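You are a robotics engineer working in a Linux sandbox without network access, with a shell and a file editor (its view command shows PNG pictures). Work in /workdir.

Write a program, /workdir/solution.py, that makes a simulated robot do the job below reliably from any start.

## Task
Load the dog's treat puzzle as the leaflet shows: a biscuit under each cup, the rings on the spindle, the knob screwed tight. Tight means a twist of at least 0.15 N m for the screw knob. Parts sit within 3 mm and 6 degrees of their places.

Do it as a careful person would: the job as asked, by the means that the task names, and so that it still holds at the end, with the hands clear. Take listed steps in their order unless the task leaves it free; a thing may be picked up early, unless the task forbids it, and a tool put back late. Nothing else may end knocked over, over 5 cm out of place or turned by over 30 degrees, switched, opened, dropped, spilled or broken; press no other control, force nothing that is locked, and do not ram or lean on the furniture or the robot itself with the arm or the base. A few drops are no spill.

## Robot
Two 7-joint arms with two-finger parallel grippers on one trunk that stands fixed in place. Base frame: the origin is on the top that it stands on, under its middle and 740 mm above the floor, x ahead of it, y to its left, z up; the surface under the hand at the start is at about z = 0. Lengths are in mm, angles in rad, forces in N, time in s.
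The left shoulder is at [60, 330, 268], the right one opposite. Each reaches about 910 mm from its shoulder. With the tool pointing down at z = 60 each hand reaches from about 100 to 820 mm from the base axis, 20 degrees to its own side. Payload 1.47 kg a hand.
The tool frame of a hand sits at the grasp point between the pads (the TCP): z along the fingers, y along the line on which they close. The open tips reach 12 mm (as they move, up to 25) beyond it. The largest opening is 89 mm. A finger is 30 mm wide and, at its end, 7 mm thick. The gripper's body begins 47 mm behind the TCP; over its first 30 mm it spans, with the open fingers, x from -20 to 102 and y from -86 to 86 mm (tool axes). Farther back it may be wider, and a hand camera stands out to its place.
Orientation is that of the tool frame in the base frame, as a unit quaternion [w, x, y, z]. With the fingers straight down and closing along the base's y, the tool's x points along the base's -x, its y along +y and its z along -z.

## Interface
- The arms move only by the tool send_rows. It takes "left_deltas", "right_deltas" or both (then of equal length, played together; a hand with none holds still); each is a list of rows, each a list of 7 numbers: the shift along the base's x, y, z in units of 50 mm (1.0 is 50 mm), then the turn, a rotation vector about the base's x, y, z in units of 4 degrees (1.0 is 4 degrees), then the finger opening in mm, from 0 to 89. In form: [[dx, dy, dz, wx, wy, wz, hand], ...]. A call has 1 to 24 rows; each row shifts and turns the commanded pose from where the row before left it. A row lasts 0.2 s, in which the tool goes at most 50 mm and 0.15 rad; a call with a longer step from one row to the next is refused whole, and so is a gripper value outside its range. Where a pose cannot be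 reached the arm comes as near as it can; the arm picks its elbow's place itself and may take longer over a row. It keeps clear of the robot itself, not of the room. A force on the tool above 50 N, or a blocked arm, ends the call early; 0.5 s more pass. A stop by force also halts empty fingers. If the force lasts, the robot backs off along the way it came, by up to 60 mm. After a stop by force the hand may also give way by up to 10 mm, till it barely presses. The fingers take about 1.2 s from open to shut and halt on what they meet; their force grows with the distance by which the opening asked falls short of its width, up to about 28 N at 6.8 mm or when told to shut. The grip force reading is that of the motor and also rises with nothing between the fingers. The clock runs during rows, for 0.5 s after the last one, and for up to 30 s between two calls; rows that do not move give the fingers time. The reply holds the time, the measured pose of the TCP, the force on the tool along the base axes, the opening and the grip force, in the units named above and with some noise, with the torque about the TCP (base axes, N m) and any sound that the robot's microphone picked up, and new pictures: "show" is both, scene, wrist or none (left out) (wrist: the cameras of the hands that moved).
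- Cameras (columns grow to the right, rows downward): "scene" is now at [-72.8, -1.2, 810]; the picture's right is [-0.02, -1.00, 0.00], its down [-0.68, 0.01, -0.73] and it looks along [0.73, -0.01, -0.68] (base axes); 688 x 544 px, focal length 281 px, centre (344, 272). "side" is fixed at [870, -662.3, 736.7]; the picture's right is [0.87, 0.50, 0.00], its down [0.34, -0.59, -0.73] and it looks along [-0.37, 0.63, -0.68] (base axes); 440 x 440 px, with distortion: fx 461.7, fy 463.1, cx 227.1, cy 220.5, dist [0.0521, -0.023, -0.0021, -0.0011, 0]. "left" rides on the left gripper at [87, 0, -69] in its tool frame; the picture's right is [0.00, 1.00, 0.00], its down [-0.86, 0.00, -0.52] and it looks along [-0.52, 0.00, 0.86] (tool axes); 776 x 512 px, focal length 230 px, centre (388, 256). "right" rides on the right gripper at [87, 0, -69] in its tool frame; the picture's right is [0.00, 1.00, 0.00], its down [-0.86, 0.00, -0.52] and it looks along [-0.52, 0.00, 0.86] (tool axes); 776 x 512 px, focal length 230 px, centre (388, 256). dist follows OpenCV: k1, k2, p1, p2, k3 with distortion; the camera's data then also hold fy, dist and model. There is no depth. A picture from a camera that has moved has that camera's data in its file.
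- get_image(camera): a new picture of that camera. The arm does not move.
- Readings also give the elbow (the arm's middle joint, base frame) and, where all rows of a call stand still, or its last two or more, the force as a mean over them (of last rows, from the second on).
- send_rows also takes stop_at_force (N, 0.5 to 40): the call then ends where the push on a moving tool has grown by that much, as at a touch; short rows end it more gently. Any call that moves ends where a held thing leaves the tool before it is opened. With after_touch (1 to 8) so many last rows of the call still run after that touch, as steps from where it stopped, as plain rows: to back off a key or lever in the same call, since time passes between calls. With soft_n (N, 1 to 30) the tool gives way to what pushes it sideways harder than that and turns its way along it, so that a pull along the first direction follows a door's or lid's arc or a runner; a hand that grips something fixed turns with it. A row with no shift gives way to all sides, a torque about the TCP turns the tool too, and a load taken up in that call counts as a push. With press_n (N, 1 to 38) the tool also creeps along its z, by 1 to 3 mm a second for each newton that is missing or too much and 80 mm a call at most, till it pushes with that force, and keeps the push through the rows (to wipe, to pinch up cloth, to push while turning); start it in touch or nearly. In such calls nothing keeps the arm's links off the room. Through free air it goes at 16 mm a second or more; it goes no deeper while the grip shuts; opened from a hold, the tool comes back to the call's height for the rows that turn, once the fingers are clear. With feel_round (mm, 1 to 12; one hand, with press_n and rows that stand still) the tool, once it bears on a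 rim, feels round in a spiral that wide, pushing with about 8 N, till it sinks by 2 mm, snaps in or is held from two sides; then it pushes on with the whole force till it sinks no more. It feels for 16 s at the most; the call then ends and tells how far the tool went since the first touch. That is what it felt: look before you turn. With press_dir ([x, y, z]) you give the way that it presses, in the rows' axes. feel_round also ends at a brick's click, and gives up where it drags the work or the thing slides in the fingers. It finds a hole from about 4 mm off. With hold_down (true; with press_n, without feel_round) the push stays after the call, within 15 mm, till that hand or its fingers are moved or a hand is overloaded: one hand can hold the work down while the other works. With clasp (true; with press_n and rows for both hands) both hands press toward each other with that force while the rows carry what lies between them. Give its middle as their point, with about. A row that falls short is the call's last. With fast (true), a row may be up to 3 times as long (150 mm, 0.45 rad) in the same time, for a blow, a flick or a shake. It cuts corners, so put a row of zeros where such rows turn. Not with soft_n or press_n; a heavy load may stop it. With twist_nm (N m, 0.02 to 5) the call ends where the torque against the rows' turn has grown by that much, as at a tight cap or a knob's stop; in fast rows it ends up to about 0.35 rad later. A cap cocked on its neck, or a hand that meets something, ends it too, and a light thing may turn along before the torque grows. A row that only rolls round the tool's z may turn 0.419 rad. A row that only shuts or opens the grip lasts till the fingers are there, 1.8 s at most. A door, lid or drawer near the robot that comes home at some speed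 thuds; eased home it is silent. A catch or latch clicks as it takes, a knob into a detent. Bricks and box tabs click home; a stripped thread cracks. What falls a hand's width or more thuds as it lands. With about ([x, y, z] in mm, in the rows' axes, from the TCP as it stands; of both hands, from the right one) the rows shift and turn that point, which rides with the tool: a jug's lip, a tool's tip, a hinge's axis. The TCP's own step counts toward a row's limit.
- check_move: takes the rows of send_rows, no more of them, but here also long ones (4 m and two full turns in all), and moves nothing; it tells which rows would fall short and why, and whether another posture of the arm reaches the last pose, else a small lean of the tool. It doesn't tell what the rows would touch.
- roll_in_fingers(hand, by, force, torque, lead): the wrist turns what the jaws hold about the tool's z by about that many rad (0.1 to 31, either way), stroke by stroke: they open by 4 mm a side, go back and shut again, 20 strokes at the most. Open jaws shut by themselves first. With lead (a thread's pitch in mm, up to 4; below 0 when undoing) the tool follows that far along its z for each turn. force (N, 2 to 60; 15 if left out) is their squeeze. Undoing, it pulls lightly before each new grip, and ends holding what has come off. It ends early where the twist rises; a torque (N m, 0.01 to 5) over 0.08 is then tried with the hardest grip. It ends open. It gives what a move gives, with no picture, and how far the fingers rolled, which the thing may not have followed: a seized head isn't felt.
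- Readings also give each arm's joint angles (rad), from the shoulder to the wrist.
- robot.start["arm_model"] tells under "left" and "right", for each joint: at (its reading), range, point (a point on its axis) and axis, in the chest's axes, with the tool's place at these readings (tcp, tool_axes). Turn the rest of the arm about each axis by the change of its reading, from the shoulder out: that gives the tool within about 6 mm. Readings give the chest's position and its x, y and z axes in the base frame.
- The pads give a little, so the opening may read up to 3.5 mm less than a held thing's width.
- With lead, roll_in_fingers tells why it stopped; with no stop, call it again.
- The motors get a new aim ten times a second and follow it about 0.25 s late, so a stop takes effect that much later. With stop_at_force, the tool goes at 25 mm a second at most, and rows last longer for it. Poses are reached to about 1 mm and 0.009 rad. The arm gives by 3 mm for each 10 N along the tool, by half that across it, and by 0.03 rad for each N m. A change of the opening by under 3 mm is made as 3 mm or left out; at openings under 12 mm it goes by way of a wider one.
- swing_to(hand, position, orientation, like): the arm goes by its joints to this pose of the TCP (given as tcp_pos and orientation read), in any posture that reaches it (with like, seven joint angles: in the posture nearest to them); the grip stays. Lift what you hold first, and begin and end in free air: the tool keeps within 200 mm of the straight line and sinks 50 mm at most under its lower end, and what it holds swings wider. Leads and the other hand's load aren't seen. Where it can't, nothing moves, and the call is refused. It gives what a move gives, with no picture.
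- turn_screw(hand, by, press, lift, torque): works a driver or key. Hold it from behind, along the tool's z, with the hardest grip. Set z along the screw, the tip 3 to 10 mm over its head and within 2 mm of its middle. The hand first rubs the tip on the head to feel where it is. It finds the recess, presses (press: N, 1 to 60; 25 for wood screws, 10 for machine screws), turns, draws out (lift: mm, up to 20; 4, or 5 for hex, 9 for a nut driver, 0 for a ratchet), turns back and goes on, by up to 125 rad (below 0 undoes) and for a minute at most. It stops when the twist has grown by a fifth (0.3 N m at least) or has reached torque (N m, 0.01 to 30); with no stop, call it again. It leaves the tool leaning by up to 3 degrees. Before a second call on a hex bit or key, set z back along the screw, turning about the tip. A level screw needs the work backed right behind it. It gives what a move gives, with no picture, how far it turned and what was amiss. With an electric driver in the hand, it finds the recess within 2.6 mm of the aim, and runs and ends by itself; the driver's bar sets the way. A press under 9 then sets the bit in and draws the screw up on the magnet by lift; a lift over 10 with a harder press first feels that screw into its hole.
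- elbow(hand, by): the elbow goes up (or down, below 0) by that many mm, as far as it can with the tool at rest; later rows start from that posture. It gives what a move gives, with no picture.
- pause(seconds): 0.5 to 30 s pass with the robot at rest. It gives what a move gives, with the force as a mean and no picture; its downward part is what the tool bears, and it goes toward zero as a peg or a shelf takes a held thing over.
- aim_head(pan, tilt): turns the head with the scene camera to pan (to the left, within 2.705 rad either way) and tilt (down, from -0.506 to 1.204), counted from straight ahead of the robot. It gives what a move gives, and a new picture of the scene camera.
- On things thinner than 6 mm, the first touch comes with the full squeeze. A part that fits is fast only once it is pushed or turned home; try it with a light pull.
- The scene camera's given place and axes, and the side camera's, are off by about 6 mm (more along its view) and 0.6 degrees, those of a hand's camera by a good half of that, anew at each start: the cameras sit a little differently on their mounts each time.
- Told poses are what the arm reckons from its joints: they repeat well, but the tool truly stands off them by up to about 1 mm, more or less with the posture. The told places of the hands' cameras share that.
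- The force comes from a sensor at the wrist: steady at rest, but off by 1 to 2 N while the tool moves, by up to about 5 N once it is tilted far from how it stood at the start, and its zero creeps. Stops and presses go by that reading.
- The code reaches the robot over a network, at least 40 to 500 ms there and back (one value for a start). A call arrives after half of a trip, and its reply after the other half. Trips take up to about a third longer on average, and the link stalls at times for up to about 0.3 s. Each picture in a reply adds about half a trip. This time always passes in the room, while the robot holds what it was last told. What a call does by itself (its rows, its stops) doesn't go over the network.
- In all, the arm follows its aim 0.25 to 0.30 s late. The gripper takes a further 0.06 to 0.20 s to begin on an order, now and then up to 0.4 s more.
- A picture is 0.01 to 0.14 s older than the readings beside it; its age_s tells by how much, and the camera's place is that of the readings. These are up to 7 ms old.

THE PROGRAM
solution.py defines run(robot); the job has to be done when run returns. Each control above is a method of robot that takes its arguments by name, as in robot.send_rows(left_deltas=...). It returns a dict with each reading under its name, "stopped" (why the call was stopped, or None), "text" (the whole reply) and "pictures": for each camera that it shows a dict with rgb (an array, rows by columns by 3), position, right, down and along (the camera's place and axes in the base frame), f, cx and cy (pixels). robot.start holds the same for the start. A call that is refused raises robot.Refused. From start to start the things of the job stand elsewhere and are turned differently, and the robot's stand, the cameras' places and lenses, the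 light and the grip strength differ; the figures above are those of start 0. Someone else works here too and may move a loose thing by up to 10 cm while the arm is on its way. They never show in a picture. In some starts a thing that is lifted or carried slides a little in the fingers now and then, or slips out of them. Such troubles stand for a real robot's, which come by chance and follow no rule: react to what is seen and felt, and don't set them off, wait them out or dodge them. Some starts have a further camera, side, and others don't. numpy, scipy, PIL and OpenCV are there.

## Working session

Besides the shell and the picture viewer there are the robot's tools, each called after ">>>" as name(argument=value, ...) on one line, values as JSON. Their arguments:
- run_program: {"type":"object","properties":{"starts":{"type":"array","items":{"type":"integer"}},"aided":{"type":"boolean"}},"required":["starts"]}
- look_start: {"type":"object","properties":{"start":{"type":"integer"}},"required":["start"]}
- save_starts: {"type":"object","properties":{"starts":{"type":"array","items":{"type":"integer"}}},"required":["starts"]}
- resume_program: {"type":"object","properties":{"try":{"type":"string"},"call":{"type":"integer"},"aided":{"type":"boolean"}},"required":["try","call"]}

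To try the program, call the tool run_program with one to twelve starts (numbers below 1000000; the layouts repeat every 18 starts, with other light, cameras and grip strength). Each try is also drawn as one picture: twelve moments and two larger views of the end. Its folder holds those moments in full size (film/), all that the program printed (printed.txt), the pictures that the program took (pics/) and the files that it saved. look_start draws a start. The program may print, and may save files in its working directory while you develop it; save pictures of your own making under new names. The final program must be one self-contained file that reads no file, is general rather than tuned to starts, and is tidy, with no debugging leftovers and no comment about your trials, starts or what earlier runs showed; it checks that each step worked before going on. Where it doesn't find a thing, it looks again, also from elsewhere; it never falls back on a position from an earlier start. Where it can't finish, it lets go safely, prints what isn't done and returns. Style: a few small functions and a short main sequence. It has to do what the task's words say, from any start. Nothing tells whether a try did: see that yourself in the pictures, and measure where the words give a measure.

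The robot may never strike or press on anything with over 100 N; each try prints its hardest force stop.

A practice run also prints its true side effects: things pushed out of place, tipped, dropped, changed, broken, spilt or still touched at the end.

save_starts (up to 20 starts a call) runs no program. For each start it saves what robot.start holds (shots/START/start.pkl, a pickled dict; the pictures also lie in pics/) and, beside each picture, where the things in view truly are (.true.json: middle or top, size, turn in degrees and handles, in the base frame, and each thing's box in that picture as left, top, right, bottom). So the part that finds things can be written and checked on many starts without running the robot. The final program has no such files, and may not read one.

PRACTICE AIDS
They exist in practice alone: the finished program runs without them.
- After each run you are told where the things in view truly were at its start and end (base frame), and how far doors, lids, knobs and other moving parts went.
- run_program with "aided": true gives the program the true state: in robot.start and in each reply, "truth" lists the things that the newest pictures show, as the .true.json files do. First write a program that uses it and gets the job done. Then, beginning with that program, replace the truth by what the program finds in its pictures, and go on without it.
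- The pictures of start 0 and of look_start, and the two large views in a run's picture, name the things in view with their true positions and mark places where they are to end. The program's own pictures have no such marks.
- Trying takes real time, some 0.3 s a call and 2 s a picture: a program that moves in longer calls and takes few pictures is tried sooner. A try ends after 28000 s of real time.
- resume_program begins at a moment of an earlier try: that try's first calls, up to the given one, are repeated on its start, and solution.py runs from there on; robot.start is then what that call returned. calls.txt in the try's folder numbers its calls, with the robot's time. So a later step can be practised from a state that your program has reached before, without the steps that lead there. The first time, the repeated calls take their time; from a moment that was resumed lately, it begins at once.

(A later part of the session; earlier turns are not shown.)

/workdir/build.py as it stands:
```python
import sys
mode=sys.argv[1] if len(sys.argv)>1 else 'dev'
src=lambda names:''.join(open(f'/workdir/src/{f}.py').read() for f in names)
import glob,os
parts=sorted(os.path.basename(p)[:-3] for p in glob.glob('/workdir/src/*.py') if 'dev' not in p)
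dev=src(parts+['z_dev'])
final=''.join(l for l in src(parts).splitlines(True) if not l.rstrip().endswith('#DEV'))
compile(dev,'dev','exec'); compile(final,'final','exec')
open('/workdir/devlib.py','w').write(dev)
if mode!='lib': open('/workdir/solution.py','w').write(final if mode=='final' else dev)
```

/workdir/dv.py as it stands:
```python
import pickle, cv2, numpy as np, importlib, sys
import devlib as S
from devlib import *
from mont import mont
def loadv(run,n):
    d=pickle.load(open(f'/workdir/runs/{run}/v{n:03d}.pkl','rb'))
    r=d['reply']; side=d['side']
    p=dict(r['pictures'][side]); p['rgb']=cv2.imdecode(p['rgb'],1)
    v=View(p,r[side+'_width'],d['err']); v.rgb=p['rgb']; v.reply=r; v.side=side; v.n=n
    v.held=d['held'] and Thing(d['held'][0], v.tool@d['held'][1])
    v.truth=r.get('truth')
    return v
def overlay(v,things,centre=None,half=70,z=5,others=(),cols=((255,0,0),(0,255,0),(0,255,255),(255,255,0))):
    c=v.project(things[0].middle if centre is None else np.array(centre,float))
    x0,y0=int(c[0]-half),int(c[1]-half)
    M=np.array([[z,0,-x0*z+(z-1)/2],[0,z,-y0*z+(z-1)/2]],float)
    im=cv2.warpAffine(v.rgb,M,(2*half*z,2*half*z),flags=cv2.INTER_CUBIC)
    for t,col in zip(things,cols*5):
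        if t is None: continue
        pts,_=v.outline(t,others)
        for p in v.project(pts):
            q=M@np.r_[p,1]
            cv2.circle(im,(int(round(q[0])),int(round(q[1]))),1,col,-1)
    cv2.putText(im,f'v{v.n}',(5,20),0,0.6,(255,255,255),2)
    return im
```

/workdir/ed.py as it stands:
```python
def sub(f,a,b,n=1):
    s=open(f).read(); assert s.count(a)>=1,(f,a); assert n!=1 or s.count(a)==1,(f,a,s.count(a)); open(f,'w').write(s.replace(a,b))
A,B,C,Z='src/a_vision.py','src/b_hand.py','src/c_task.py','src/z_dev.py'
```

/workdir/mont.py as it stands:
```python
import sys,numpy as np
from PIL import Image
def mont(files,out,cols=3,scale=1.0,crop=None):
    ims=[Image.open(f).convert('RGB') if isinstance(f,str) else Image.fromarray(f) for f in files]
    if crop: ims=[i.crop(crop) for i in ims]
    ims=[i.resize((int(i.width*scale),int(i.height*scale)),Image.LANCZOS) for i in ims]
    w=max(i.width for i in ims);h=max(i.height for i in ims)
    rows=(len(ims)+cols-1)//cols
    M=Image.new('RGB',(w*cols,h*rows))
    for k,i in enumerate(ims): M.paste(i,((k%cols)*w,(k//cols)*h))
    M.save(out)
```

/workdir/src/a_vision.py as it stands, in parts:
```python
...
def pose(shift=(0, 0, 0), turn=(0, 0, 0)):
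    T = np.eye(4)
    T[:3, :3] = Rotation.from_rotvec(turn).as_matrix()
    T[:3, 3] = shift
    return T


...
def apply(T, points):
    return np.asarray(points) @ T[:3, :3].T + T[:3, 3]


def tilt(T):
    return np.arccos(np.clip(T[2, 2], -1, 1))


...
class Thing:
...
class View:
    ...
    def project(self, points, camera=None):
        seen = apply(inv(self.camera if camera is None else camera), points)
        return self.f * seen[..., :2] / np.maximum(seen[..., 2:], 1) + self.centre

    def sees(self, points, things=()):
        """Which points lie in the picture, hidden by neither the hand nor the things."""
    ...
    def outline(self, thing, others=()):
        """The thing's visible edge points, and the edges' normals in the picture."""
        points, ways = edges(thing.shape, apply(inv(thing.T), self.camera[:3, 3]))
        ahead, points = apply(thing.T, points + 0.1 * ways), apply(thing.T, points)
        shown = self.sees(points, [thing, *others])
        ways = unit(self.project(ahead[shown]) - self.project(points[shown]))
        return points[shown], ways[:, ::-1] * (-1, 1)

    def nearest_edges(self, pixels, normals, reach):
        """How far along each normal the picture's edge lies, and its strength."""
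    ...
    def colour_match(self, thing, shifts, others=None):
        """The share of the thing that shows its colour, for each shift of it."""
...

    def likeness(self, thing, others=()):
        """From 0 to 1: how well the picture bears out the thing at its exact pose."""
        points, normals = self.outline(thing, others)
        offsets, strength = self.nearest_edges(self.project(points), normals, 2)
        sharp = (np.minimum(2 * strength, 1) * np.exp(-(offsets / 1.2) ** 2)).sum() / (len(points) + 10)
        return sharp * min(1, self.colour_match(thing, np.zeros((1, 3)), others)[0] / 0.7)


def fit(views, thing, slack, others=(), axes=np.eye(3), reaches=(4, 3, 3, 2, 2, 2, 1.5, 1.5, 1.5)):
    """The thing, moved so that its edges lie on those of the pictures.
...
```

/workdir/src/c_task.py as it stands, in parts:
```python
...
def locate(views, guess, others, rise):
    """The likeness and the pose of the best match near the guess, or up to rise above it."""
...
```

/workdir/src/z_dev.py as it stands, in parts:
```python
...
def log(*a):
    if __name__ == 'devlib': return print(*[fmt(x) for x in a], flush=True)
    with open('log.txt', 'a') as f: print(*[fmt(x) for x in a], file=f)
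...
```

```bash
cd /workdir; for s in 5 9 12; do echo == $s; grep -n "STEP\|SABOT\|TROUBLE\|DONE\|FAILED\|locate\|pre \|plan\|cand" runs/019_start$s/log.txt | cut -c1-210 | grep -i "marrow\|STEP marrow\|pre \|TROUBLE\|FAILED\|DONE" | head -70; done
```

```text
== 5
27:   cand v10 marrow biscuit [588.59 -399.14 14.08] 0.00 0.77 TRUE [0.41 1.14 -0.08] tilt 0
28:   cand v10 marrow biscuit [588.22 -349.11 14.12] 0.00 0.78 TRUE [-0.22 1.11 -0.12] tilt 0
29:   cand v10 marrow biscuit [587.33 -248.96 13.71] 0.00 0.81 TRUE [-0.33 0.96 0.29] tilt 0
30:   cand v10 marrow biscuit [587.82 -299.06 14.09] 0.00 0.80 TRUE [-0.82 1.06 -0.09] tilt 0
31:   cand v10 marrow biscuit [509.29 -279.24 13.27] 0.00 0.36 TRUE [77.71 -18.76 0.73] tilt 0
32:   cand v10 marrow biscuit [518.81 -362.12 13.49] 0.00 0.37 TRUE [69.19 14.12 0.51] tilt 0
33:   cand v10 marrow biscuit [529.58 -296.65 14.12] 0.00 0.36 TRUE [57.42 -1.35 -0.12] tilt 0
34:   cand v10 marrow biscuit [526.51 -272.06 13.91] 0.00 0.35 TRUE [60.49 24.06 0.09] tilt 0
37:STEP marrow biscuit (-98 42 20.60) 0 t 77.50 j1 (0.53 0.64)
38:   locate (v11 v12) marrow biscuit [586.98 -249.43 3.91] moved [-0.35 -0.48 0.20] tilt 0.66 like (0.79 0.78) TRUE [-0.04 1.33 0.09] tilt 0
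41:  pre v13 [586.96 -249.24 3.34] [-0.10 0.05 -0.54] like 0.74 TRUE [0.04 1.24 0.66] tilt 0
44:TROUBLE the marrow biscuit has slipped out [502.56 -147.84 51.37]
50:   locate (v14 v15) marrow biscuit [600.89 -47.35 28.54] moved [-0.15 2.12 8.33] tilt 87.44 like (0.47 0.47) TRUE [-66.88 -145.68 -18.98] tilt 0
53:   locate (v16 v17) marrow biscuit [603.92 -42.13 30.33] moved [2.60 7.45 9.92] tilt 89.86 like (0.21 0.27) TRUE [-63.40 -141.50 -20.35] tilt 0
54:STEP marrow biscuit (-98 42 20.60) 1 t 129.00 j1 (0.53 0.94)
55:   locate (v18 v19) marrow biscuit [600.99 -46.87 29.02] moved [0.10 0.48 0.48] tilt 86.36 like (0.40 0.51) TRUE [-66.97 -145.88 -19.65] tilt 0
57:  pre v20 [600.90 -46.98 28.41] [-0.09 -0.11 -0.61] like 0.12 TRUE [-66.87 -145.67 -19.04] tilt 0
58:TROUBLE the marrow biscuit is not where it was [606.45 -47.06 81.12]
64:   locate (v21 v22) marrow biscuit [601.62 -47.88 32.01] moved [0.71 1.44 11.94] tilt 88.32 like (0.43 0.40) TRUE [-67.62 -145.33 -22.31] tilt 0
66:   locate (v23 v24) marrow biscuit [609.33 -56.24 21.90] moved [8.03 -6.64 1.45] tilt 0.39 like (0.23 0.17) TRUE [-65.39 -136.79 -21.90] tilt 0
67:STEP marrow biscuit (-98 42 20.60) 2 t 156.60 j1 (0.53 0.94)
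68:   locate (v25 v26) marrow biscuit [601.09 -46.99 29.04] moved [0.10 -0.12 0.02] tilt 86.02 like (0.43 0.49) TRUE [-67.04 -145.36 -19.73] tilt 0
70:  pre v27 [601.04 -47.07 28.33] [-0.05 -0.08 -0.71] like 0.13 TRUE [-66.98 -145.03 -19.02] tilt 0
71:TROUBLE the marrow biscuit is not where it was [605.81 -47.65 79.54]
77:   locate (v28 v29) marrow biscuit [601.57 -48.76 31.11] moved [0.40 0.55 10.84] tilt 88.26 like (0.39 0.40) TRUE [-67.57 -144.24 -21.42] tilt 0
79:   locate (v30 v31) marrow biscuit [601.51 -37.64 20.79] moved [0.50 11.86 0.52] tilt 0.66 like (0.33 0.17) TRUE [-57.48 -155.25 -20.79] tilt 0
80:STEP marrow biscuit (-98 42 20.60) 3 t 184.20 j1 (0.53 0.95)
81:   locate (v32 v33) marrow biscuit [600.72 -46.94 28.55] moved [-0.37 0.06 -0.48] tilt 86.24 like (0.44 0.48) TRUE [-66.65 -145.15 -19.21] tilt 0
83:  pre v34 [600.58 -46.95 27.94] [-0.13 -0.01 -0.62] like 0.08 TRUE [-66.47 -144.69 -18.59] tilt 0
84:TROUBLE the marrow biscuit is not where it was [606.61 -46.91 79.99]
90:   locate (v35 v36) marrow biscuit [603.33 -44.67 29.33] moved [2.26 4.70 9.19] tilt 88.40 like (0.35 0.31) TRUE [-67.82 -143.04 -19.61] tilt 0
92:   locate (v37 v38) marrow biscuit [603.46 -41.78 26.06] moved [2.32 7.68 5.71] tilt 90.31 like (0.30 0.24) TRUE [-63.47 -142.06 -16.01] tilt 0
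93:STEP marrow biscuit (-98 42 20.60) 4 t 213.80 j1 (0.53 0.94)
94:   locate (v39 v40) marrow biscuit [602.00 -47.73 35.54] moved [1.29 -0.79 6.99] tilt 89.62 like (0.43 0.49) TRUE [-67.73 -147.57 -25.61] tilt 0
96:  pre v41 [601.88 -47.67 35.15] [-0.13 0.06 -0.39] like 0.11 TRUE [-67.61 -147.62 -25.22] tilt 0
97:TROUBLE the marrow biscuit is not where it was [606.95 -46.79 83.44]
103:   locate (v42 v43) marrow biscuit [600.92 -47.20 28.98] moved [-0.16 2.28 8.56] tilt 87.37 like (0.45 0.46) TRUE [-66.90 -145.32 -19.44] tilt 0
106:   locate (v44 v45) marrow biscuit [603.41 -41.71 26.94] moved [2.17 7.82 6.43] tilt 91.20 like (0.36 0.25) TRUE [-64.11 -142.46 -16.73] tilt 0
107:STEP marrow biscuit (-98 42 20.60) 5 t 240.80 j1 (0.53 0.94)
108:   locate (v46 v47) marrow biscuit [601.09 -46.74 29.49] moved [0.16 0.46 0.51] tilt 86.10 like (0.42 0.54) TRUE [-67.05 -145.80 -20.17] tilt 0
110:  pre v48 [600.84 -47.05 28.40] [-0.24 -0.31 -1.09] like 0.14 TRUE [-66.81 -145.50 -19.08] tilt 0
111:TROUBLE the marrow biscuit is not where it was [606.19 -47.22 79.89]
117:   locate (v49 v50) marrow biscuit [603.31 -44.86 28.83] moved [2.30 4.54 8.74] tilt 89.05 like (0.36 0.26) TRUE [-67.88 -142.99 -19.00] tilt 0
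119:   locate (v51 v52) marrow biscuit [603.14 -42.76 26.19] moved [1.92 6.64 5.57] tilt 90.56 like (0.35 0.27) TRUE [-63.30 -141.14 -16.10] tilt 0
120:STEP marrow biscuit (-98 42 20.60) 6 t 268.70 j1 (0.53 0.96)
121:   locate (v53 v54) marrow biscuit [602.00 -45.39 31.38] moved [0.91 1.36 1.89] tilt 85.46 like (0.40 0.49) TRUE [-67.89 -146.44 -22.17] tilt 0
123:  pre v55 [601.89 -45.55 30.59] [-0.10 -0.16 -0.79] like 0.16 TRUE [-67.81 -146.48 -21.38] tilt 0
124:TROUBLE the marrow biscuit is not where it was [607.49 -45.35 82.92]
130:   locate (v56 v57) marrow biscuit [600.75 -45.29 28.07] moved [-0.21 4.10 7.90] tilt 86.93 like (0.44 0.43) TRUE [-66.73 -147.29 -18.60] tilt 0
133:   locate (v58 v59) marrow biscuit [605.64 -46.33 26.35] moved [4.68 3.08 6.38] tilt 58.10 like (0.40 0.33) TRUE [-61.90 -138.19 -21.64] tilt 0
134:STEP marrow biscuit (-98 42 20.60) 7 t 296.80 j1 (0.53 0.95)
135:   locate (v60 v61) marrow biscuit [601.09 -45.12 27.65] moved [0.34 0.17 -0.42] tilt 83.84 like (0.39 0.46) TRUE [-66.97 -146.78 -18.72] tilt 0
137:  pre v62 [600.89 -45.36 26.72] [-0.20 -0.24 -0.93] like 0.11 TRUE [-66.71 -146.06 -17.79] tilt 0
138:TROUBLE the marrow biscuit is not where it was [606.82 -45.99 79.73]
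144:   locate (v63 v64) marrow biscuit [603.40 -44.82 29.56] moved [2.35 4.55 9.07] tilt 88.88 like (0.36 0.23) TRUE [-67.51 -142.33 -19.75] tilt 0
146:   locate (v65 v66) marrow biscuit [603.03 -42.67 26.55] moved [1.77 6.74 6.02] tilt 91.03 like (0.36 0.26) TRUE [-63.40 -141.34 -16.37] tilt 0
147:FAILED the marrow biscuit could not be put in its place
148:STEP marrow biscuit (98 42 20.60) 0 t 324.80 j1 (0.53 0.95)
149:   locate (v67 v68) marrow biscuit [600.46 -45.12 27.76] moved [-0.63 0.00 0.12] tilt 88.82 like (0.40 0.48) TRUE [-66.44 -147.33 -17.97] tilt 0
151:  pre v69 [600.57 -45.14 27.46] [0.11 -0.03 -0.30] like 0.04 TRUE [-66.49 -146.63 -17.67] tilt 0
152:TROUBLE the marrow biscuit is not where it was [606.88 -45.52 79.24]
158:   locate (v70 v71) marrow biscuit [420.35 -122.10 18.62] moved [1.04 0.62 -1.54] tilt 3.21 like (0.00 0.00) TRUE [124.11 -71.22 -18.61] tilt 0
160:   locate (v72 v73) marrow biscuit [421.58 -121.85 22.89] moved [2.06 0.79 2.34] tilt 5.37 like (0.00 0.00) TRUE [123.35 -71.01 -22.85] tilt 0
161:STEP marrow biscuit (98 42 20.60) 1 t 352.80 j1 (0.53 1.16)
162:   locate (v74 v75) marrow biscuit [600.99 -45.00 28.54] moved [0.53 0.11 0.78] tilt 86.50 like (0.42 0.45) TRUE [-66.90 -146.81 -19.15] tilt 0
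164:  pre v76 [600.97 -45.14 27.88] [-0.02 -0.14 -0.66] like 0.10 TRUE [-66.85 -146.44 -18.49] tilt 0
165:TROUBLE the marrow biscuit is not where it was [605.56 -45.52 79.08]
171:   locate (v77 v78) marrow biscuit [420.83 -121.90 21.32] moved [1.49 0.85 0.97] tilt 1.53 like (0.00 0.00) TRUE [123.43 -71.11 -21.32] tilt 0
173:   locate (v79 v80) marrow biscuit [420.84 -122.79 22.34] moved [1.49 0.02 1.79] tilt 5.10 like (0.00 0.00) TRUE [124.04 -70.18 -22.30] tilt 0
174:STEP marrow biscuit (98 42 20.60) 2 t 381.60 j1 (0.53 1.23)
== 9
27:   cand v10 marrow biscuit [531.85 -429.09 13.93] 0.00 0.77 TRUE [0.15 1.09 0.07] tilt 0
28:   cand v10 marrow biscuit [523.05 -279.12 13.71] 0.00 0.79 TRUE [-0.05 0.12 0.29] tilt 0
29:   cand v10 marrow biscuit [529.11 -378.96 14.38] 0.00 0.77 TRUE [-0.11 0.96 -0.38] tilt 0
30:   cand v10 marrow biscuit [526.04 -329.12 14.04] 0.00 0.79 TRUE [-0.04 0.12 -0.04] tilt 0
31:   cand v10 marrow biscuit [458.12 -317.22 13.45] 0.00 0.48 TRUE [67.88 -11.78 0.55] tilt 0
32:   cand v10 marrow biscuit [461.65 -395.43 13.24] 0.00 0.46 TRUE [67.35 17.43 0.76] tilt 0
33:   cand v10 marrow biscuit [556.22 -167.91 30.27] 0.00 0.31 TRUE [-33.22 -111.09 -16.27] tilt 0
36:STEP marrow biscuit (-98 42 20.60) 0 t 76.80 j1 (0.25 0.78)
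37:   locate (v11 v12) marrow biscuit [523.35 -279.16 4.18] moved [0.31 -0.04 0.47] tilt 0.50 like (0.79 0.77) TRUE [-0.43 0.12 -0.18] tilt 0
40:  pre v13 [523.35 -278.95 3.75] [-0.11 0.16 -0.42] like 0.70 TRUE [-0.35 -0.06 0.25] tilt 0
43:TROUBLE the marrow biscuit has slipped out [473.50 -195.46 67.37]
45:   locate (v14 v15) marrow biscuit [562.63 -152.28 27.82] moved [-1.44 -2.03 7.19] tilt 87.29 like (0.37 0.41) 
47:   locate (v16 v17) marrow biscuit [564.15 -148.57 28.62] moved [0.25 1.55 7.93] tilt 90.99 like (0.44 0.36) 
48:STEP marrow biscuit (-98 42 20.60) 1 t 133.50 j1 (0.25 2.96)
49:   locate (v18 v19) marrow biscuit [480.23 -174.57 20.22] moved [-0.81 -0.86 -0.38] tilt 0.74 like (0.00 0.00) 
50:   cand v20 marrow biscuit [526.68 -328.98 13.67] 0.00 0.73 
51:   cand v20 marrow biscuit [529.57 -378.63 13.68] 0.00 0.73 
52:   cand v20 marrow biscuit [456.30 -310.69 13.86] 0.00 0.41 
53:   cand v20 marrow biscuit [470.78 -221.15 9.93] 0.00 0.75 
54:   cand v20 marrow biscuit [462.42 -386.01 15.01] 0.00 0.43 
55:   cand v20 marrow biscuit [556.38 -139.77 30.29] 0.00 0.27 
56:   cand v20 marrow biscuit [576.98 -142.57 30.81] 0.00 0.26 
57:   cand v20 marrow biscuit [474.19 -307.99 13.99] 0.00 0.40 
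58:   cand v20 marrow biscuit [454.28 -323.71 17.12] 60.00 0.40 
59:   cand v20 marrow biscuit [458.52 -383.52 17.20] 30.00 0.41 
60:   cand v20 marrow biscuit [528.82 -324.14 17.06] 30.00 0.45 
61:   cand v20 marrow biscuit [476.01 -225.35 13.02] 30.00 0.58 
62:   cand v20 marrow biscuit [530.29 -371.02 16.52] 30.00 0.39 
63:   cand v20 marrow biscuit [460.52 -305.17 16.56] 30.00 0.39 
64:   cand v20 marrow biscuit [570.61 -151.84 30.18] 90.00 0.44 
65:   cand v20 marrow biscuit [587.59 -167.35 30.50] 90.00 0.25 
66:   locate (v21 v22) marrow biscuit [470.55 -221.61 -0.23] moved [-0.24 -0.47 -0.16] tilt 0.92 like (0.65 0.72) 
69:  pre v23 [471.00 -221.23 0.14] [0.40 0.12 0.36] like 0.66 
81:   locate (v26 v27) marrow biscuit [564.64 -149.92 21.32] moved [0.72 0.13 0.57] tilt 0.18 like (0.67 0.70) 
83:DONE marrow biscuit
84:STEP marrow biscuit (98 42 20.60) 0 t 191.90 j1 (0.25 2.86)
85:   locate (v28 v29) marrow biscuit [526.23 -329.02 4.27] moved [0.18 0.10 0.23] tilt 0.54 like (0.78 0.76) 
88:  pre v30 [526.52 -328.98 4.06] [0.18 0.03 -0.15] like 0.68 
91:TROUBLE the marrow biscuit has slipped out [512.00 -323.86 50.47]
93:   locate (v31 v32) marrow biscuit [370.49 -120.35 19.32] moved [0.25 -0.75 -1.27] tilt 2.35 like (0.00 0.00) 
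95:   locate (v33 v34) marrow biscuit [371.37 -119.33 20.37] moved [1.12 0.19 -0.38] tilt 1.12 like (0.00 0.00) 
96:STEP marrow biscuit (98 42 20.60) 1 t 250.40 j1 (0.25 2.81)
97:   locate (v35 v36) marrow biscuit [515.21 -304.55 4.51] moved [0.34 -2.39 0.51] tilt 0.74 like (0.00 0.00) 
98:   cand v37 marrow biscuit [532.13 -428.95 14.12] 0.00 0.74 
99:   cand v37 marrow biscuit [564.10 -149.68 30.17] 0.00 0.71 
100:   cand v37 marrow biscuit [529.14 -379.05 14.07] 0.00 0.79 
101:   cand v37 marrow biscuit [460.91 -395.44 13.79] 0.00 0.40 
102:   cand v37 marrow biscuit [498.95 -333.62 14.49] 0.00 0.78 
103:   cand v37 marrow biscuit [457.92 -318.83 13.64] 0.00 0.42 
104:   cand v37 marrow biscuit [476.12 -320.86 14.12] 0.00 0.39 
105:   cand v37 marrow biscuit [570.00 -156.45 33.50] 30.00 0.52 
106:   cand v37 marrow biscuit [535.68 -425.37 17.08] 30.00 0.47 
107:   cand v37 marrow biscuit [532.09 -374.50 17.20] 30.00 0.53 
108:   cand v37 marrow biscuit [501.72 -329.53 17.05] 30.00 0.55 
109:   cand v37 marrow biscuit [452.79 -401.55 16.68] 60.00 0.35 
110:   cand v37 marrow biscuit [447.88 -316.89 16.29] 60.00 0.39 
111:   cand v37 marrow biscuit [464.33 -328.20 16.81] 30.00 0.39 
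112:   cand v37 marrow biscuit [474.94 -394.83 17.23] 60.00 0.37 
113:   locate (v38 v39) marrow biscuit [498.88 -333.74 4.22] moved [-0.06 -0.12 -0.27] tilt 0.96 like (0.80 0.75) 
116:  pre v40 [499.05 -333.53 3.98] [0.01 0.09 -0.12] like 0.74 
128:   locate (v43 v44) marrow biscuit [371.02 -119.49 20.95] moved [0.74 0.05 0.38] tilt 1.35 like (0.65 0.69) TRUE [-0.78 0.46 0.05] tilt 180
130:DONE marrow biscuit
134:  pre v47 [426.23 88.49 -0.52] [-0.03 -0.04 -0.42] like 0.68 TRUE [-0.25 0.50 0.52] tilt 0
136:TROUBLE the red cup has slipped out [488.60 -195.86 70.67]
152:  pre v57 [453.17 -196.53 18.83] [0.54 0.12 1.26] like 0.59 TRUE [-0.81 0.63 0.84] tilt 90
154:TROUBLE the fingers met something beside the red cup [467.90 -198.06 47.67]
166:  pre v64 [453.34 -196.49 18.54] [0.29 0.03 0.70] like 0.60 TRUE [-0.98 0.63 0.91] tilt 90
168:TROUBLE the fingers met something beside the red cup [464.80 -197.56 47.27]
180:  pre v71 [453.21 -196.35 18.68] [0.50 0.37 0.95] like 0.60 TRUE [-0.84 0.58 0.98] tilt 90
182:TROUBLE the fingers met something beside the red cup [466.90 -198.46 48.67]
== 12
24:   cand v10 marrow biscuit [622.60 -334.13 14.16] 0.00 0.75 TRUE [-0.60 0.13 -0.16] tilt 0
25:   cand v10 marrow biscuit [603.38 -432.45 13.97] 0.00 0.74 TRUE [-0.38 0.45 0.03] tilt 0
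26:   cand v10 marrow biscuit [613.04 -383.03 14.48] 0.00 0.75 TRUE [-1.04 0.03 -0.48] tilt 0
27:   cand v10 marrow biscuit [593.86 -481.14 14.45] 0.00 0.75 TRUE [-0.86 0.14 -0.45] tilt 0
28:   cand v10 marrow biscuit [534.07 -443.49 13.88] 0.00 0.32 TRUE [58.93 -37.51 0.12] tilt 0
29:   cand v10 marrow biscuit [523.44 -423.93 13.79] 0.00 0.33 TRUE [79.56 -8.07 0.21] tilt 0
30:   cand v10 marrow biscuit [546.09 -343.39 14.01] 0.00 0.27 TRUE [75.91 9.39 -0.01] tilt 0
33:STEP marrow biscuit (-98 42 20.60) 0 t 75.30 j1 (0.20 0.55)
34:   locate (v11 v12) marrow biscuit [593.43 -481.28 4.18] moved [-0.43 -0.14 -0.27] tilt 0.71 like (0.77 0.76) TRUE [-0.53 0.21 -0.18] tilt 0
37:  pre v13 [593.58 -481.16 4.07] [0.05 0.02 -0.04] like 0.72 TRUE [-0.58 0.16 -0.07] tilt 0
41:TROUBLE the marrow biscuit has slipped out [543.44 -174.94 111.72]
47:   locate (v14 v15) marrow biscuit [436.91 -79.37 32.23] moved [0.40 0.83 11.54] tilt 90.19 like (0.35 0.40) TRUE [123.34 -168.86 -22.20] tilt 90
49:   locate (v16 v17) marrow biscuit [446.75 -82.16 28.72] moved [10.18 -1.76 7.91] tilt 90.80 like (0.43 0.25) TRUE [126.11 -173.42 -18.59] tilt 90
50:STEP marrow biscuit (-98 42 20.60) 1 t 127.40 j1 (0.20 1.20)
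51:   locate (v18 v19) marrow biscuit [565.14 -166.62 21.03] moved [0.52 0.05 0.43] tilt 0.39 like (0.00 0.00) TRUE [4.82 -79.43 -21.03] tilt 90
52:   cand v20 marrow biscuit [622.35 -334.34 13.63] 0.00 0.74 TRUE [-0.35 0.34 0.37] tilt 0
53:   cand v20 marrow biscuit [549.34 -345.28 13.78] 0.00 0.37 TRUE [62.66 -37.72 0.22] tilt 0
54:   cand v20 marrow biscuit [543.78 -360.30 17.97] 60.00 0.43 TRUE [68.22 -22.70 -3.97] tilt 0
55:   cand v20 marrow biscuit [622.97 -328.38 17.01] 30.00 0.43 TRUE [-0.97 -5.62 -3.01] tilt 0
56:   cand v20 marrow biscuit [614.18 -376.68 16.57] 30.00 0.45 TRUE [-2.18 -6.32 -2.57] tilt 0
57:   cand v20 marrow biscuit [547.81 -339.56 17.09] 30.00 0.39 TRUE [74.19 5.56 -3.09] tilt 0
58:   cand v20 marrow biscuit [451.56 -85.23 33.33] 60.00 0.54 TRUE [118.44 -160.77 -23.33] tilt 90
59:   cand v20 marrow biscuit [476.98 -63.97 33.82] 60.00 0.52 TRUE [93.02 -182.03 -23.82] tilt 90
60:   cand v20 marrow biscuit [481.42 -85.29 34.42] 30.00 0.28 TRUE [88.58 -160.71 -24.42] tilt 90
61:   locate (v21 v22) marrow biscuit [622.27 -333.88 4.04] moved [-0.07 0.46 0.41] tilt 0.26 like (0.77 0.77) TRUE [-0.31 -0.14 -0.04] tilt 0
64:  pre v23 [622.38 -333.87 3.98] [0.06 -0.01 -0.04] like 0.64 TRUE [-0.38 -0.13 0.02] tilt 0
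76:   locate (v26 v27) marrow biscuit [437.38 -79.90 21.18] moved [1.01 0.44 0.28] tilt 0.22 like (0.66 0.70) TRUE [-0.37 -0.13 -0.18] tilt 0
78:DONE marrow biscuit
79:STEP marrow biscuit (98 42 20.60) 0 t 182.10 j1 (0.20 0.70)
80:   locate (v28 v29) marrow biscuit [612.85 -383.05 4.54] moved [-0.19 -0.03 0.05] tilt 0.47 like (0.78 0.78) TRUE [-0.92 0.01 -0.54] tilt 0
83:  pre v30 [612.85 -382.92 3.98] [-0.07 0.08 -0.52] like 0.68 TRUE [-0.85 -0.09 0.02] tilt 0
86:TROUBLE the marrow biscuit has slipped out [570.74 -260.04 47.32]
92:   locate (v31 v32) marrow biscuit [621.28 -9.83 23.81] moved [1.95 -0.31 3.01] tilt 0.98 like (0.00 0.00) TRUE [-184.20 -70.03 -2.81] tilt 0
94:   locate (v33 v34) marrow biscuit [621.63 -7.96 27.16] moved [2.48 1.69 6.27] tilt 5.80 like (0.00 0.00) TRUE [-183.70 -71.65 -6.11] tilt 0
95:STEP marrow biscuit (98 42 20.60) 1 t 236.70 j1 (0.20 0.76)
96:   locate (v35 v36) marrow biscuit [579.95 -240.68 -0.18] moved [0.32 -0.93 -0.18] tilt 0.31 like (0.00 0.00) TRUE [45.02 16.73 0.18] tilt 90
97:   cand v37 marrow biscuit [603.48 -432.08 13.97] 0.00 0.72 TRUE [-0.48 0.08 0.03] tilt 0
98:   cand v37 marrow biscuit [534.51 -424.20 13.83] 0.00 0.38 TRUE [68.49 -7.80 0.17] tilt 0
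99:   cand v37 marrow biscuit [436.67 -78.88 30.48] 0.00 0.68 TRUE [0.33 -1.12 0.52] tilt 0
100:   cand v37 marrow biscuit [547.19 -350.21 13.47] 0.00 0.40 TRUE [55.81 -81.79 0.53] tilt 0
101:   cand v37 marrow biscuit [524.97 -436.17 17.90] 60.00 0.42 TRUE [78.03 4.17 -3.90] tilt 0
102:   cand v37 marrow biscuit [603.48 -432.24 13.45] 90.00 0.74 TRUE [-0.48 0.24 0.55] tilt 0
103:   cand v37 marrow biscuit [541.43 -359.84 16.95] 60.00 0.39 TRUE [61.57 -72.16 -2.95] tilt 0
104:   cand v37 marrow biscuit [536.60 -418.56 16.45] 30.00 0.40 TRUE [66.40 -13.44 -2.45] tilt 0
105:   cand v37 marrow biscuit [434.12 -84.93 33.93] 30.00 0.26 TRUE [2.88 4.93 -2.93] tilt 0
106:   cand v37 marrow biscuit [481.34 -74.72 33.40] 60.00 0.43 TRUE [-44.34 -5.28 -2.40] tilt 0
107:   cand v37 marrow biscuit [420.42 -73.30 29.52] 90.00 0.49 TRUE [16.58 -6.70 1.48] tilt 0
108:   cand v37 marrow biscuit [460.49 -57.83 31.53] 90.00 0.29 TRUE [-23.49 -22.17 -0.53] tilt 0
109:   locate (v38 v39) marrow biscuit [603.03 -432.13 4.12] moved [-4.78 -8.90 -9.34] tilt 0.49 like (0.76 0.77) TRUE [-0.08 0.06 -0.11] tilt 0
112:  pre v40 [603.00 -432.07 3.64] [-0.07 -0.03 -0.43] like 0.66 TRUE [-0.00 0.07 0.36] tilt 0
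127:   locate (v44 v45) marrow biscuit [621.47 -9.74 21.19] moved [2.01 -0.16 0.49] tilt 2.47 like (0.64 0.67) TRUE [-1.04 -0.25 -0.18] tilt 0
129:DONE marrow biscuit
134:  pre v48 [511.23 125.11 3.70] [0.05 0.06 0.14] like 0.32 TRUE [-0.22 -0.14 0.30] tilt 0
136:TROUBLE the red cup has slipped out [475.84 431.86 66.55]
150:TROUBLE no red cup is to be seen [581.14 163.78 199.70]
```

```bash
cd /workdir; python3 - <<'E'
from ed import *
sub(A,'''    def likeness(self, thing, others=()):
        """From 0 to 1: how well the picture bears out the thing at its exact pose."""
        points, normals = self.outline(thing, others)
        offsets, strength = self.nearest_edges(self.project(points), normals, 2)
        sharp = (np.minimum(2 * strength, 1) * np.exp(-(offsets / 1.2) ** 2)).sum() / (len(points) + 10)
        return sharp * min(1, self.colour_match(thing, np.zeros((1, 3)), others)[0] / 0.7)
''','''    def sharpness(self, points, normals):
        """The share of these edge points that the picture shows right where they are."""
        offsets, strength = self.nearest_edges(self.project(points), normals, 2)
        shown = np.minimum(2 * strength, 1) * np.exp(-(offsets / 1.2) ** 2)
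        return shown.sum() / (len(points) + 10)

    def likeness(self, thing, others=()):
        """From 0 to 1: how well the picture bears out the thing at its exact pose."""
        colour = self.colour_match(thing, np.zeros((1, 3)), others)[0]
        return self.sharpness(*self.outline(thing, others)) * min(1, colour / 0.7)

    def shows_through(self, thing, behind):
        """How well the picture shows those edges behind the thing that it should hide."""
        points, normals = self.outline(behind)
        hidden = ~self.sees(points, [thing])
        return self.sharpness(points[hidden], normals[hidden])
''')
E
python3 build.py lib; grep -n "board" runs/019_start5/log.txt | head -20; grep -n "board" runs/019_start9/log.txt | head; grep -n "board" runs/019_start12/log.txt | head -12; cat t_like.py
```

```text
5:calibrated [-4.46 2.21 5.35] [0.04 -0.17 -0.14] board [495.67 -47.59] -157.75 rms [0.11 0.13 0.10 0.09]
6:calibrated [-4.46 2.22 5.35] [0.04 -0.18 -0.14] board [495.67 -47.59] -157.76 rms [0.11 0.13 0.10 0.09]
7:calibrated [-4.46 2.22 5.35] [0.04 -0.18 -0.14] board [495.67 -47.59] -157.76 rms [0.11 0.13 0.10 0.09]
23:calibrated [-1.35 0.60 -2.52] [0.07 -0.00 0.02] board [494.61 -47.20] -158.27 rms [0.11 0.10 0.10 0.07]
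24:calibrated [-1.36 0.59 -2.52] [0.07 -0.00 0.02] board [494.62 -47.20] -158.27 rms [0.10 0.10 0.10 0.08]
25:calibrated [-1.36 0.59 -2.52] [0.07 -0.00 0.02] board [494.62 -47.20] -158.27 rms [0.10 0.10 0.10 0.08]
49:   board v14 [494.44 -46.63 -0.29] [-0.04 0.05 -0.07] like 0.79
52:   board v16 [494.75 -47.02 -0.25] [-0.15 -0.03 0.14] like 0.72
63:   board v21 [494.31 -46.52 -0.41] [-0.06 0.06 -0.12] like 0.79
65:   board v23 [494.69 -47.01 -0.06] [-0.13 0.05 0.10] like 0.73
76:   board v28 [494.60 -46.51 -0.34] [-0.10 -0.01 -0.11] like 0.77
78:   board v30 [494.37 -46.94 -0.12] [-0.16 0.11 0.12] like 0.73
89:   board v35 [494.47 -46.61 -0.33] [-0.07 0.07 -0.09] like 0.80
91:   board v37 [494.53 -46.92 -0.15] [-0.14 0.06 0.10] like 0.73
102:   board v42 [494.49 -46.68 -0.16] [-0.07 0.01 -0.12] like 0.77
105:   board v44 [494.66 -46.97 -0.13] [-0.13 -0.02 0.11] like 0.73
116:   board v49 [494.41 -46.64 -0.44] [-0.10 0.04 -0.10] like 0.79
118:   board v51 [494.65 -46.75 -0.05] [-0.07 -0.04 0.06] like 0.73
129:   board v56 [494.37 -46.57 -0.36] [-0.06 0.04 -0.09] like 0.79
132:   board v58 [494.32 -46.76 -0.35] [-0.12 0.15 0.08] like 0.74
5:calibrated [0.35 -3.16 -7.05] [0.04 0.05 0.14] board [473.80 -93.14] 171.14 rms [0.14 0.11 0.09 0.18]
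6:calibrated [0.34 -3.14 -7.05] [0.04 0.06 0.14] board [473.79 -93.15] 171.14 rms [0.13 0.11 0.09 0.18]
7:calibrated [0.34 -3.14 -7.05] [0.04 0.06 0.14] board [473.79 -93.15] 171.14 rms [0.13 0.11 0.09 0.18]
23:calibrated [2.91 -2.05 4.82] [-0.06 0.05 -0.04] board [473.75 -93.36] 171.11 rms [0.10 0.13 0.12 0.16]
24:calibrated [2.91 -2.04 4.83] [-0.06 0.05 -0.04] board [473.75 -93.36] 171.10 rms [0.10 0.13 0.12 0.15]
25:calibrated [2.91 -2.04 4.83] [-0.06 0.05 -0.04] board [473.75 -93.36] 171.10 rms [0.10 0.13 0.12 0.15]
44:   board v14 [473.70 -93.66 0.07] [-0.10 0.09 0.01] like 0.73
46:   board v16 [473.56 -93.51 0.01] [-0.17 0.05 -0.02] like 0.71
73:   board v24 [473.72 -93.26 0.21] [-0.07 0.13 -0.01] like 0.79
76:   board v25 [473.56 -93.43 -0.02] [-0.04 0.10 0.02] like 0.80
5:calibrated [-3.47 2.14 0.61] [-0.11 -0.16 0.00] board [544.12 -83.57] 21.21 rms [0.12 0.10 0.19 0.11]
6:calibrated [-3.47 2.13 0.61] [-0.11 -0.16 -0.00] board [544.13 -83.57] 21.21 rms [0.11 0.10 0.19 0.11]
7:calibrated [-3.47 2.14 0.61] [-0.11 -0.16 -0.00] board [544.13 -83.57] 21.21 rms [0.11 0.10 0.19 0.11]
20:calibrated [0.75 -2.18 -4.60] [-0.12 0.14 0.05] board [542.98 -84.20] 21.13 rms [0.09 0.12 0.12 0.17]
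21:calibrated [0.75 -2.16 -4.59] [-0.12 0.14 0.05] board [542.98 -84.20] 21.13 rms [0.09 0.11 0.11 0.16]
22:calibrated [0.75 -2.16 -4.59] [-0.12 0.14 0.05] board [542.98 -84.20] 21.13 rms [0.09 0.11 0.11 0.16]
46:   board v14 [543.07 -83.99 0.11] [0.02 -0.01 0.03] like 0.72
48:   board v16 [543.13 -84.14 0.20] [-0.01 0.01 0.03] like 0.70
68:   board v24 [543.04 -83.99 -0.00] [-0.01 0.07 -0.02] like 0.75
71:   board v25 [542.96 -83.90 0.03] [-0.03 0.05 0.00] like 0.79
75:   board v26 [542.92 -84.03 0.32] [0.08 -0.01 0.03] like 0.70
91:   board v31 [543.04 -83.95 0.03] [0.01 -0.11 -0.12] like 0.75
import re,glob,sys,numpy as np,collections
R=collections.defaultdict(list)
for pat in sys.argv[1:]:
  for f in glob.glob(f'runs/{pat}/log.txt'):
    for l in open(f):
        m=re.match(r'   locate \((v\d+) v\d+\) (.*?) \[.*tilt ([\d.]+) like \(([\d.]+) ([\d.]+)\) TRUE \[(.*?)\] tilt (\d+)',l)
        if not m: continue
        d=np.linalg.norm(list(map(float,m[6].split()))); t=float(m[3]); tt=float(m[7]); k=m[2]
        if 'cup' in k: k='cup'
        same=abs(t-tt)<12 or (k in('marrow biscuit','ring biscuit','chew ring') and abs(180-t-tt)<12)
        cls=('fallen ' if t>12 else 'upright ')+('true' if d<7 and same else 'wrongpose' if d<16 else 'phantom')
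        R[k,cls].append((round((float(m[4])+float(m[5]))/2,2),f.split('/')[1][4:]+m[1]))
for k in sorted(R):
    v=sorted(R[k]); print(k,len(v),v[:4] if 'true' in k[1] else v[::-1][:4], np.median([x[0] for x in v]))
```

```bash
cd /workdir; cat > t3.py <<'E'
from dv import *
import re,glob
S.log=lambda *a:None
def cases(run):
    board=None
    for l in open(f'runs/{run}/log.txt'):
        m=re.match(r'calibrated .* board \[(\S+) (\S+)\] (\S+)',l)
        if m: board=Thing('board',pose((float(m[1]),float(m[2]),0),(0,0,radians(float(m[3])))))
        m=re.match(r'   locate \(v(\d+) v(\d+)\) (.*?) \[(.*?)\] moved \[(.*?)\] tilt ([\d.]+) like \(([\d.]+) ([\d.]+)\)(.*)',l)
        if m: yield board,(int(m[1]),int(m[2])),m[3],np.array(m[4].split(),float),np.array(m[5].split(),float),float(m[6]),(float(m[7])+float(m[8]))/2,m[9]
for run in sys.argv[1:]:
    n=0
    for board,vs,kind,p,mv,t,like,tr in cases(run):
        loc=apply(inv(board.T),p)
        if like<0.33 or abs(loc[0])>150 or abs(loc[1])>85: continue
        n+=1
        if n>9: break
        views=[loadv(run,k) for k in vs]
        b=fit(views,board,(3,3,.7,.15,.15,2))
        guess=Thing(kind,pose(np.r_[p[:2],20.6]))
        lk,part=locate(views,guess,[b],5)
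        print(run,vs,kind,'tilt %.0f like %.2f'%(np.degrees(tilt(part.T)),lk),'through',np.round([v.shows_through(part,b) for v in views],2),tr)
E
python3 t3.py 019_start5 019_start9 019_start12 017_start0
```

```text
019_start5 (14, 15) marrow biscuit tilt 62 like 0.55 through [0.66 0.55]  TRUE [-66.88 -145.68 -18.98] tilt 0
019_start5 (18, 19) marrow biscuit tilt 57 like 0.54 through [0.67 0.49]  TRUE [-66.97 -145.88 -19.65] tilt 0
019_start5 (21, 22) marrow biscuit tilt 59 like 0.55 through [0.64 0.56]  TRUE [-67.62 -145.33 -22.31] tilt 0
019_start5 (25, 26) marrow biscuit tilt 59 like 0.52 through [0.65 0.56]  TRUE [-67.04 -145.36 -19.73] tilt 0
019_start5 (28, 29) marrow biscuit tilt 61 like 0.56 through [0.66 0.54]  TRUE [-67.57 -144.24 -21.42] tilt 0
019_start5 (32, 33) marrow biscuit tilt 57 like 0.56 through [0.7  0.56]  TRUE [-66.65 -145.15 -19.21] tilt 0
019_start5 (39, 40) marrow biscuit tilt 59 like 0.57 through [0.65 0.57]  TRUE [-67.73 -147.57 -25.61] tilt 0
019_start5 (42, 43) marrow biscuit tilt 63 like 0.54 through [0.66 0.56]  TRUE [-66.90 -145.32 -19.44] tilt 0
019_start5 (46, 47) marrow biscuit tilt 58 like 0.55 through [0.69 0.56]  TRUE [-67.05 -145.80 -20.17] tilt 0
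019_start9 (14, 15) marrow biscuit tilt 59 like 0.53 through [0.66 0.58]  
019_start9 (16, 17) marrow biscuit tilt 90 like 0.47 through [0.57 0.63]  
019_start9 (26, 27) marrow biscuit tilt 0 like 0.68 through [0.27 0.34]  
019_start9 (43, 44) marrow biscuit tilt 1 like 0.67 through [0.32 0.33]  TRUE [-0.78 0.46 0.05] tilt 180
019_start9 (107, 108) yellow cup tilt 22 like 0.29 through [0.52 0.66]  TRUE [146.31 353.53 -2.69] tilt 0
019_start9 (109, 110) yellow cup tilt 6 like 0.50 through [0.67 0.61]  TRUE [138.21 346.66 -1.59] tilt 0
019_start9 (111, 112) yellow cup tilt 90 like 0.37 through [0.58 0.65]  TRUE [140.16 341.78 6.54] tilt 0
019_start9 (114, 115) yellow cup tilt 92 like 0.28 through [0.67 0.6 ]  TRUE [141.44 332.57 -8.56] tilt 0
019_start9 (116, 117) yellow cup tilt 58 like 0.35 through [0.63 0.57]  TRUE [142.83 334.99 -8.39] tilt 0
019_start12 (14, 15) marrow biscuit tilt 89 like 0.44 through [0.45 0.41]  TRUE [123.34 -168.86 -22.20] tilt 90
019_start12 (16, 17) marrow biscuit tilt 90 like 0.47 through [0.51 0.49]  TRUE [126.11 -173.42 -18.59] tilt 90
019_start12 (26, 27) marrow biscuit tilt 0 like 0.67 through [0.28 0.34]  TRUE [-0.37 -0.13 -0.18] tilt 0
019_start12 (44, 45) marrow biscuit tilt 3 like 0.66 through [0.29 0.38]  TRUE [-1.04 -0.25 -0.18] tilt 0
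017_start0 (17, 18) marrow biscuit tilt 1 like 0.69 through [0.31 0.31]  TRUE [-1.11 0.48 -0.27] tilt 0
017_start0 (25, 26) marrow biscuit tilt 1 like 0.67 through [0.32 0.34]  TRUE [-0.07 0.95 -0.35] tilt 0
017_start0 (43, 44) marrow biscuit tilt 1 like 0.70 through [0.31 0.37]  TRUE [-0.80 0.74 -0.37] tilt 0
017_start0 (50, 51) marrow biscuit tilt 0 like 0.68 through [0.31 0.33]  TRUE [0.28 0.29 0.22] tilt 0
017_start0 (58, 59) red cup tilt 1 like 0.73 through [0.25 0.25]  TRUE [-0.65 0.31 0.08] tilt 0
017_start0 (66, 67) yellow cup tilt 2 like 0.73 through [0.3  0.21]  TRUE [-1.16 0.98 -0.25] tilt 0
017_start0 (73, 74) green cup tilt 3 like 0.66 through [0.3  0.27]  TRUE [-1.40 0.85 0.10] tilt 0
017_start0 (80, 81) blue cup tilt 1 like 0.68 through [0.24 0.22]  TRUE [-2.73 0.24 0.49] tilt 0
017_start0 (88, 89) ring biscuit tilt 0 like 0.78 through [0.34 0.23]  TRUE [-0.48 0.35 -0.27] tilt 0
```

```bash
cd /workdir; cat > t4.py <<'E'
from dv import *
import re,glob,collections
S.log=lambda *a:None
R=collections.defaultdict(list)
for run in sys.argv[1:]:
    board=None
    for l in open(f'runs/{run}/log.txt'):
        m=re.match(r'calibrated .* board \[(\S+) (\S+)\] (\S+)',l)
        if m: board=Thing('board',pose((float(m[1]),float(m[2]),0),(0,0,radians(float(m[3])))))
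        m=re.match(r'   locate \(v(\d+) v(\d+)\) (.*?) \[(.*?)\] moved \[(.*?)\] tilt ([\d.]+) like \(([\d.]+) ([\d.]+)\)(.*)',l)
        if not m: continue
        p=np.array(m[4].split(),float); loc=apply(inv(board.T),p)
        if float(m[7])<0.5 or abs(loc[0])>190 or abs(loc[1])>125: continue
        views=[loadv(run,int(k)) for k in (m[1],m[2])]
        b=fit(views,board,(3,3,.7,.15,.15,2))
        T=b.T.copy(); T[:3,3]=p
        part=Thing(m[3],T)
        R[m[3],round(p[2]/12) if p[2]>15 else 0].append(np.mean([v.shows_through(part,b) for v in views]).round(2))
for k in R: print(k,sorted(R[k])[::-1])
E
python3 t4.py 017_start0 017_start2 017_start5 017_start6 017_start8 017_start10 017_start11 017_start16 017_start22 017_start25 017_start35 | sed 's/np.float64//g; s/[()]//g'
```

```text
'marrow biscuit', 2 [0.39, 0.38, 0.37, 0.37, 0.35, 0.35, 0.35, 0.35, 0.34, 0.34, 0.34, 0.34, 0.34, 0.34, 0.33, 0.33, 0.33, 0.33, 0.33, 0.33, 0.33, 0.33, 0.33, 0.33, 0.32, 0.32, 0.32, 0.32, 0.32, 0.32, 0.32, 0.32, 0.31, 0.31, 0.31, 0.3, 0.3, 0.29, 0.29, 0.29, 0.29, 0.28, 0.28, 0.25]
'red cup', 2 [0.31, 0.29, 0.29, 0.29, 0.29, 0.29, 0.29, 0.29, 0.28, 0.28, 0.27, 0.27, 0.27, 0.27, 0.27, 0.26, 0.25, 0.25, 0.25, 0.24, 0.24, 0.23]
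'yellow cup', 2 [0.31, 0.3, 0.3, 0.3, 0.28, 0.28, 0.27, 0.27, 0.26, 0.26, 0.26, 0.26, 0.26, 0.26, 0.25, 0.25, 0.25, 0.25, 0.24, 0.24, 0.23, 0.23]
'green cup', 2 [0.3, 0.3, 0.28, 0.28, 0.27, 0.27, 0.27, 0.26, 0.26, 0.26, 0.26, 0.25, 0.25, 0.25, 0.25, 0.24, 0.24, 0.23, 0.22, 0.22, 0.21, 0.2]
'blue cup', 2 [0.34, 0.27, 0.26, 0.25, 0.25, 0.25, 0.24, 0.24, 0.24, 0.24, 0.24, 0.23, 0.23, 0.23, 0.23, 0.23, 0.22, 0.21, 0.21, 0.2, 0.17, 0.17]
'ring biscuit', 2 [0.34, 0.34, 0.33, 0.33, 0.32, 0.32, 0.32, 0.31, 0.3, 0.29, 0.28]
'chew ring', 3 [0.27, 0.25, 0.25, 0.24, 0.24, 0.23, 0.22, 0.22, 0.21, 0.21, 0.18]
'ring biscuit', 4 [0.29, 0.28, 0.25, 0.24, 0.22, 0.22, 0.22, 0.2, 0.19, 0.18, 0.16]
'chew ring', 5 [0.3, 0.22, 0.21, 0.2, 0.19, 0.19, 0.18, 0.17, 0.16, 0.15, 0.14]
'screw knob', 7 [0.27, 0.24, 0.24, 0.23, 0.22, 0.22, 0.21, 0.21, 0.2, 0.2, 0.2, 0.19, 0.19, 0.18, 0.17, 0.17, 0.17, 0.15, 0.15, 0.15, 0.13, 0.13]
'screw knob', 6 [0.33, 0.31, 0.26, 0.26, 0.26, 0.23, 0.23, 0.22, 0.21, 0.18, 0.14]
'red cup', 0 [0.0]
```

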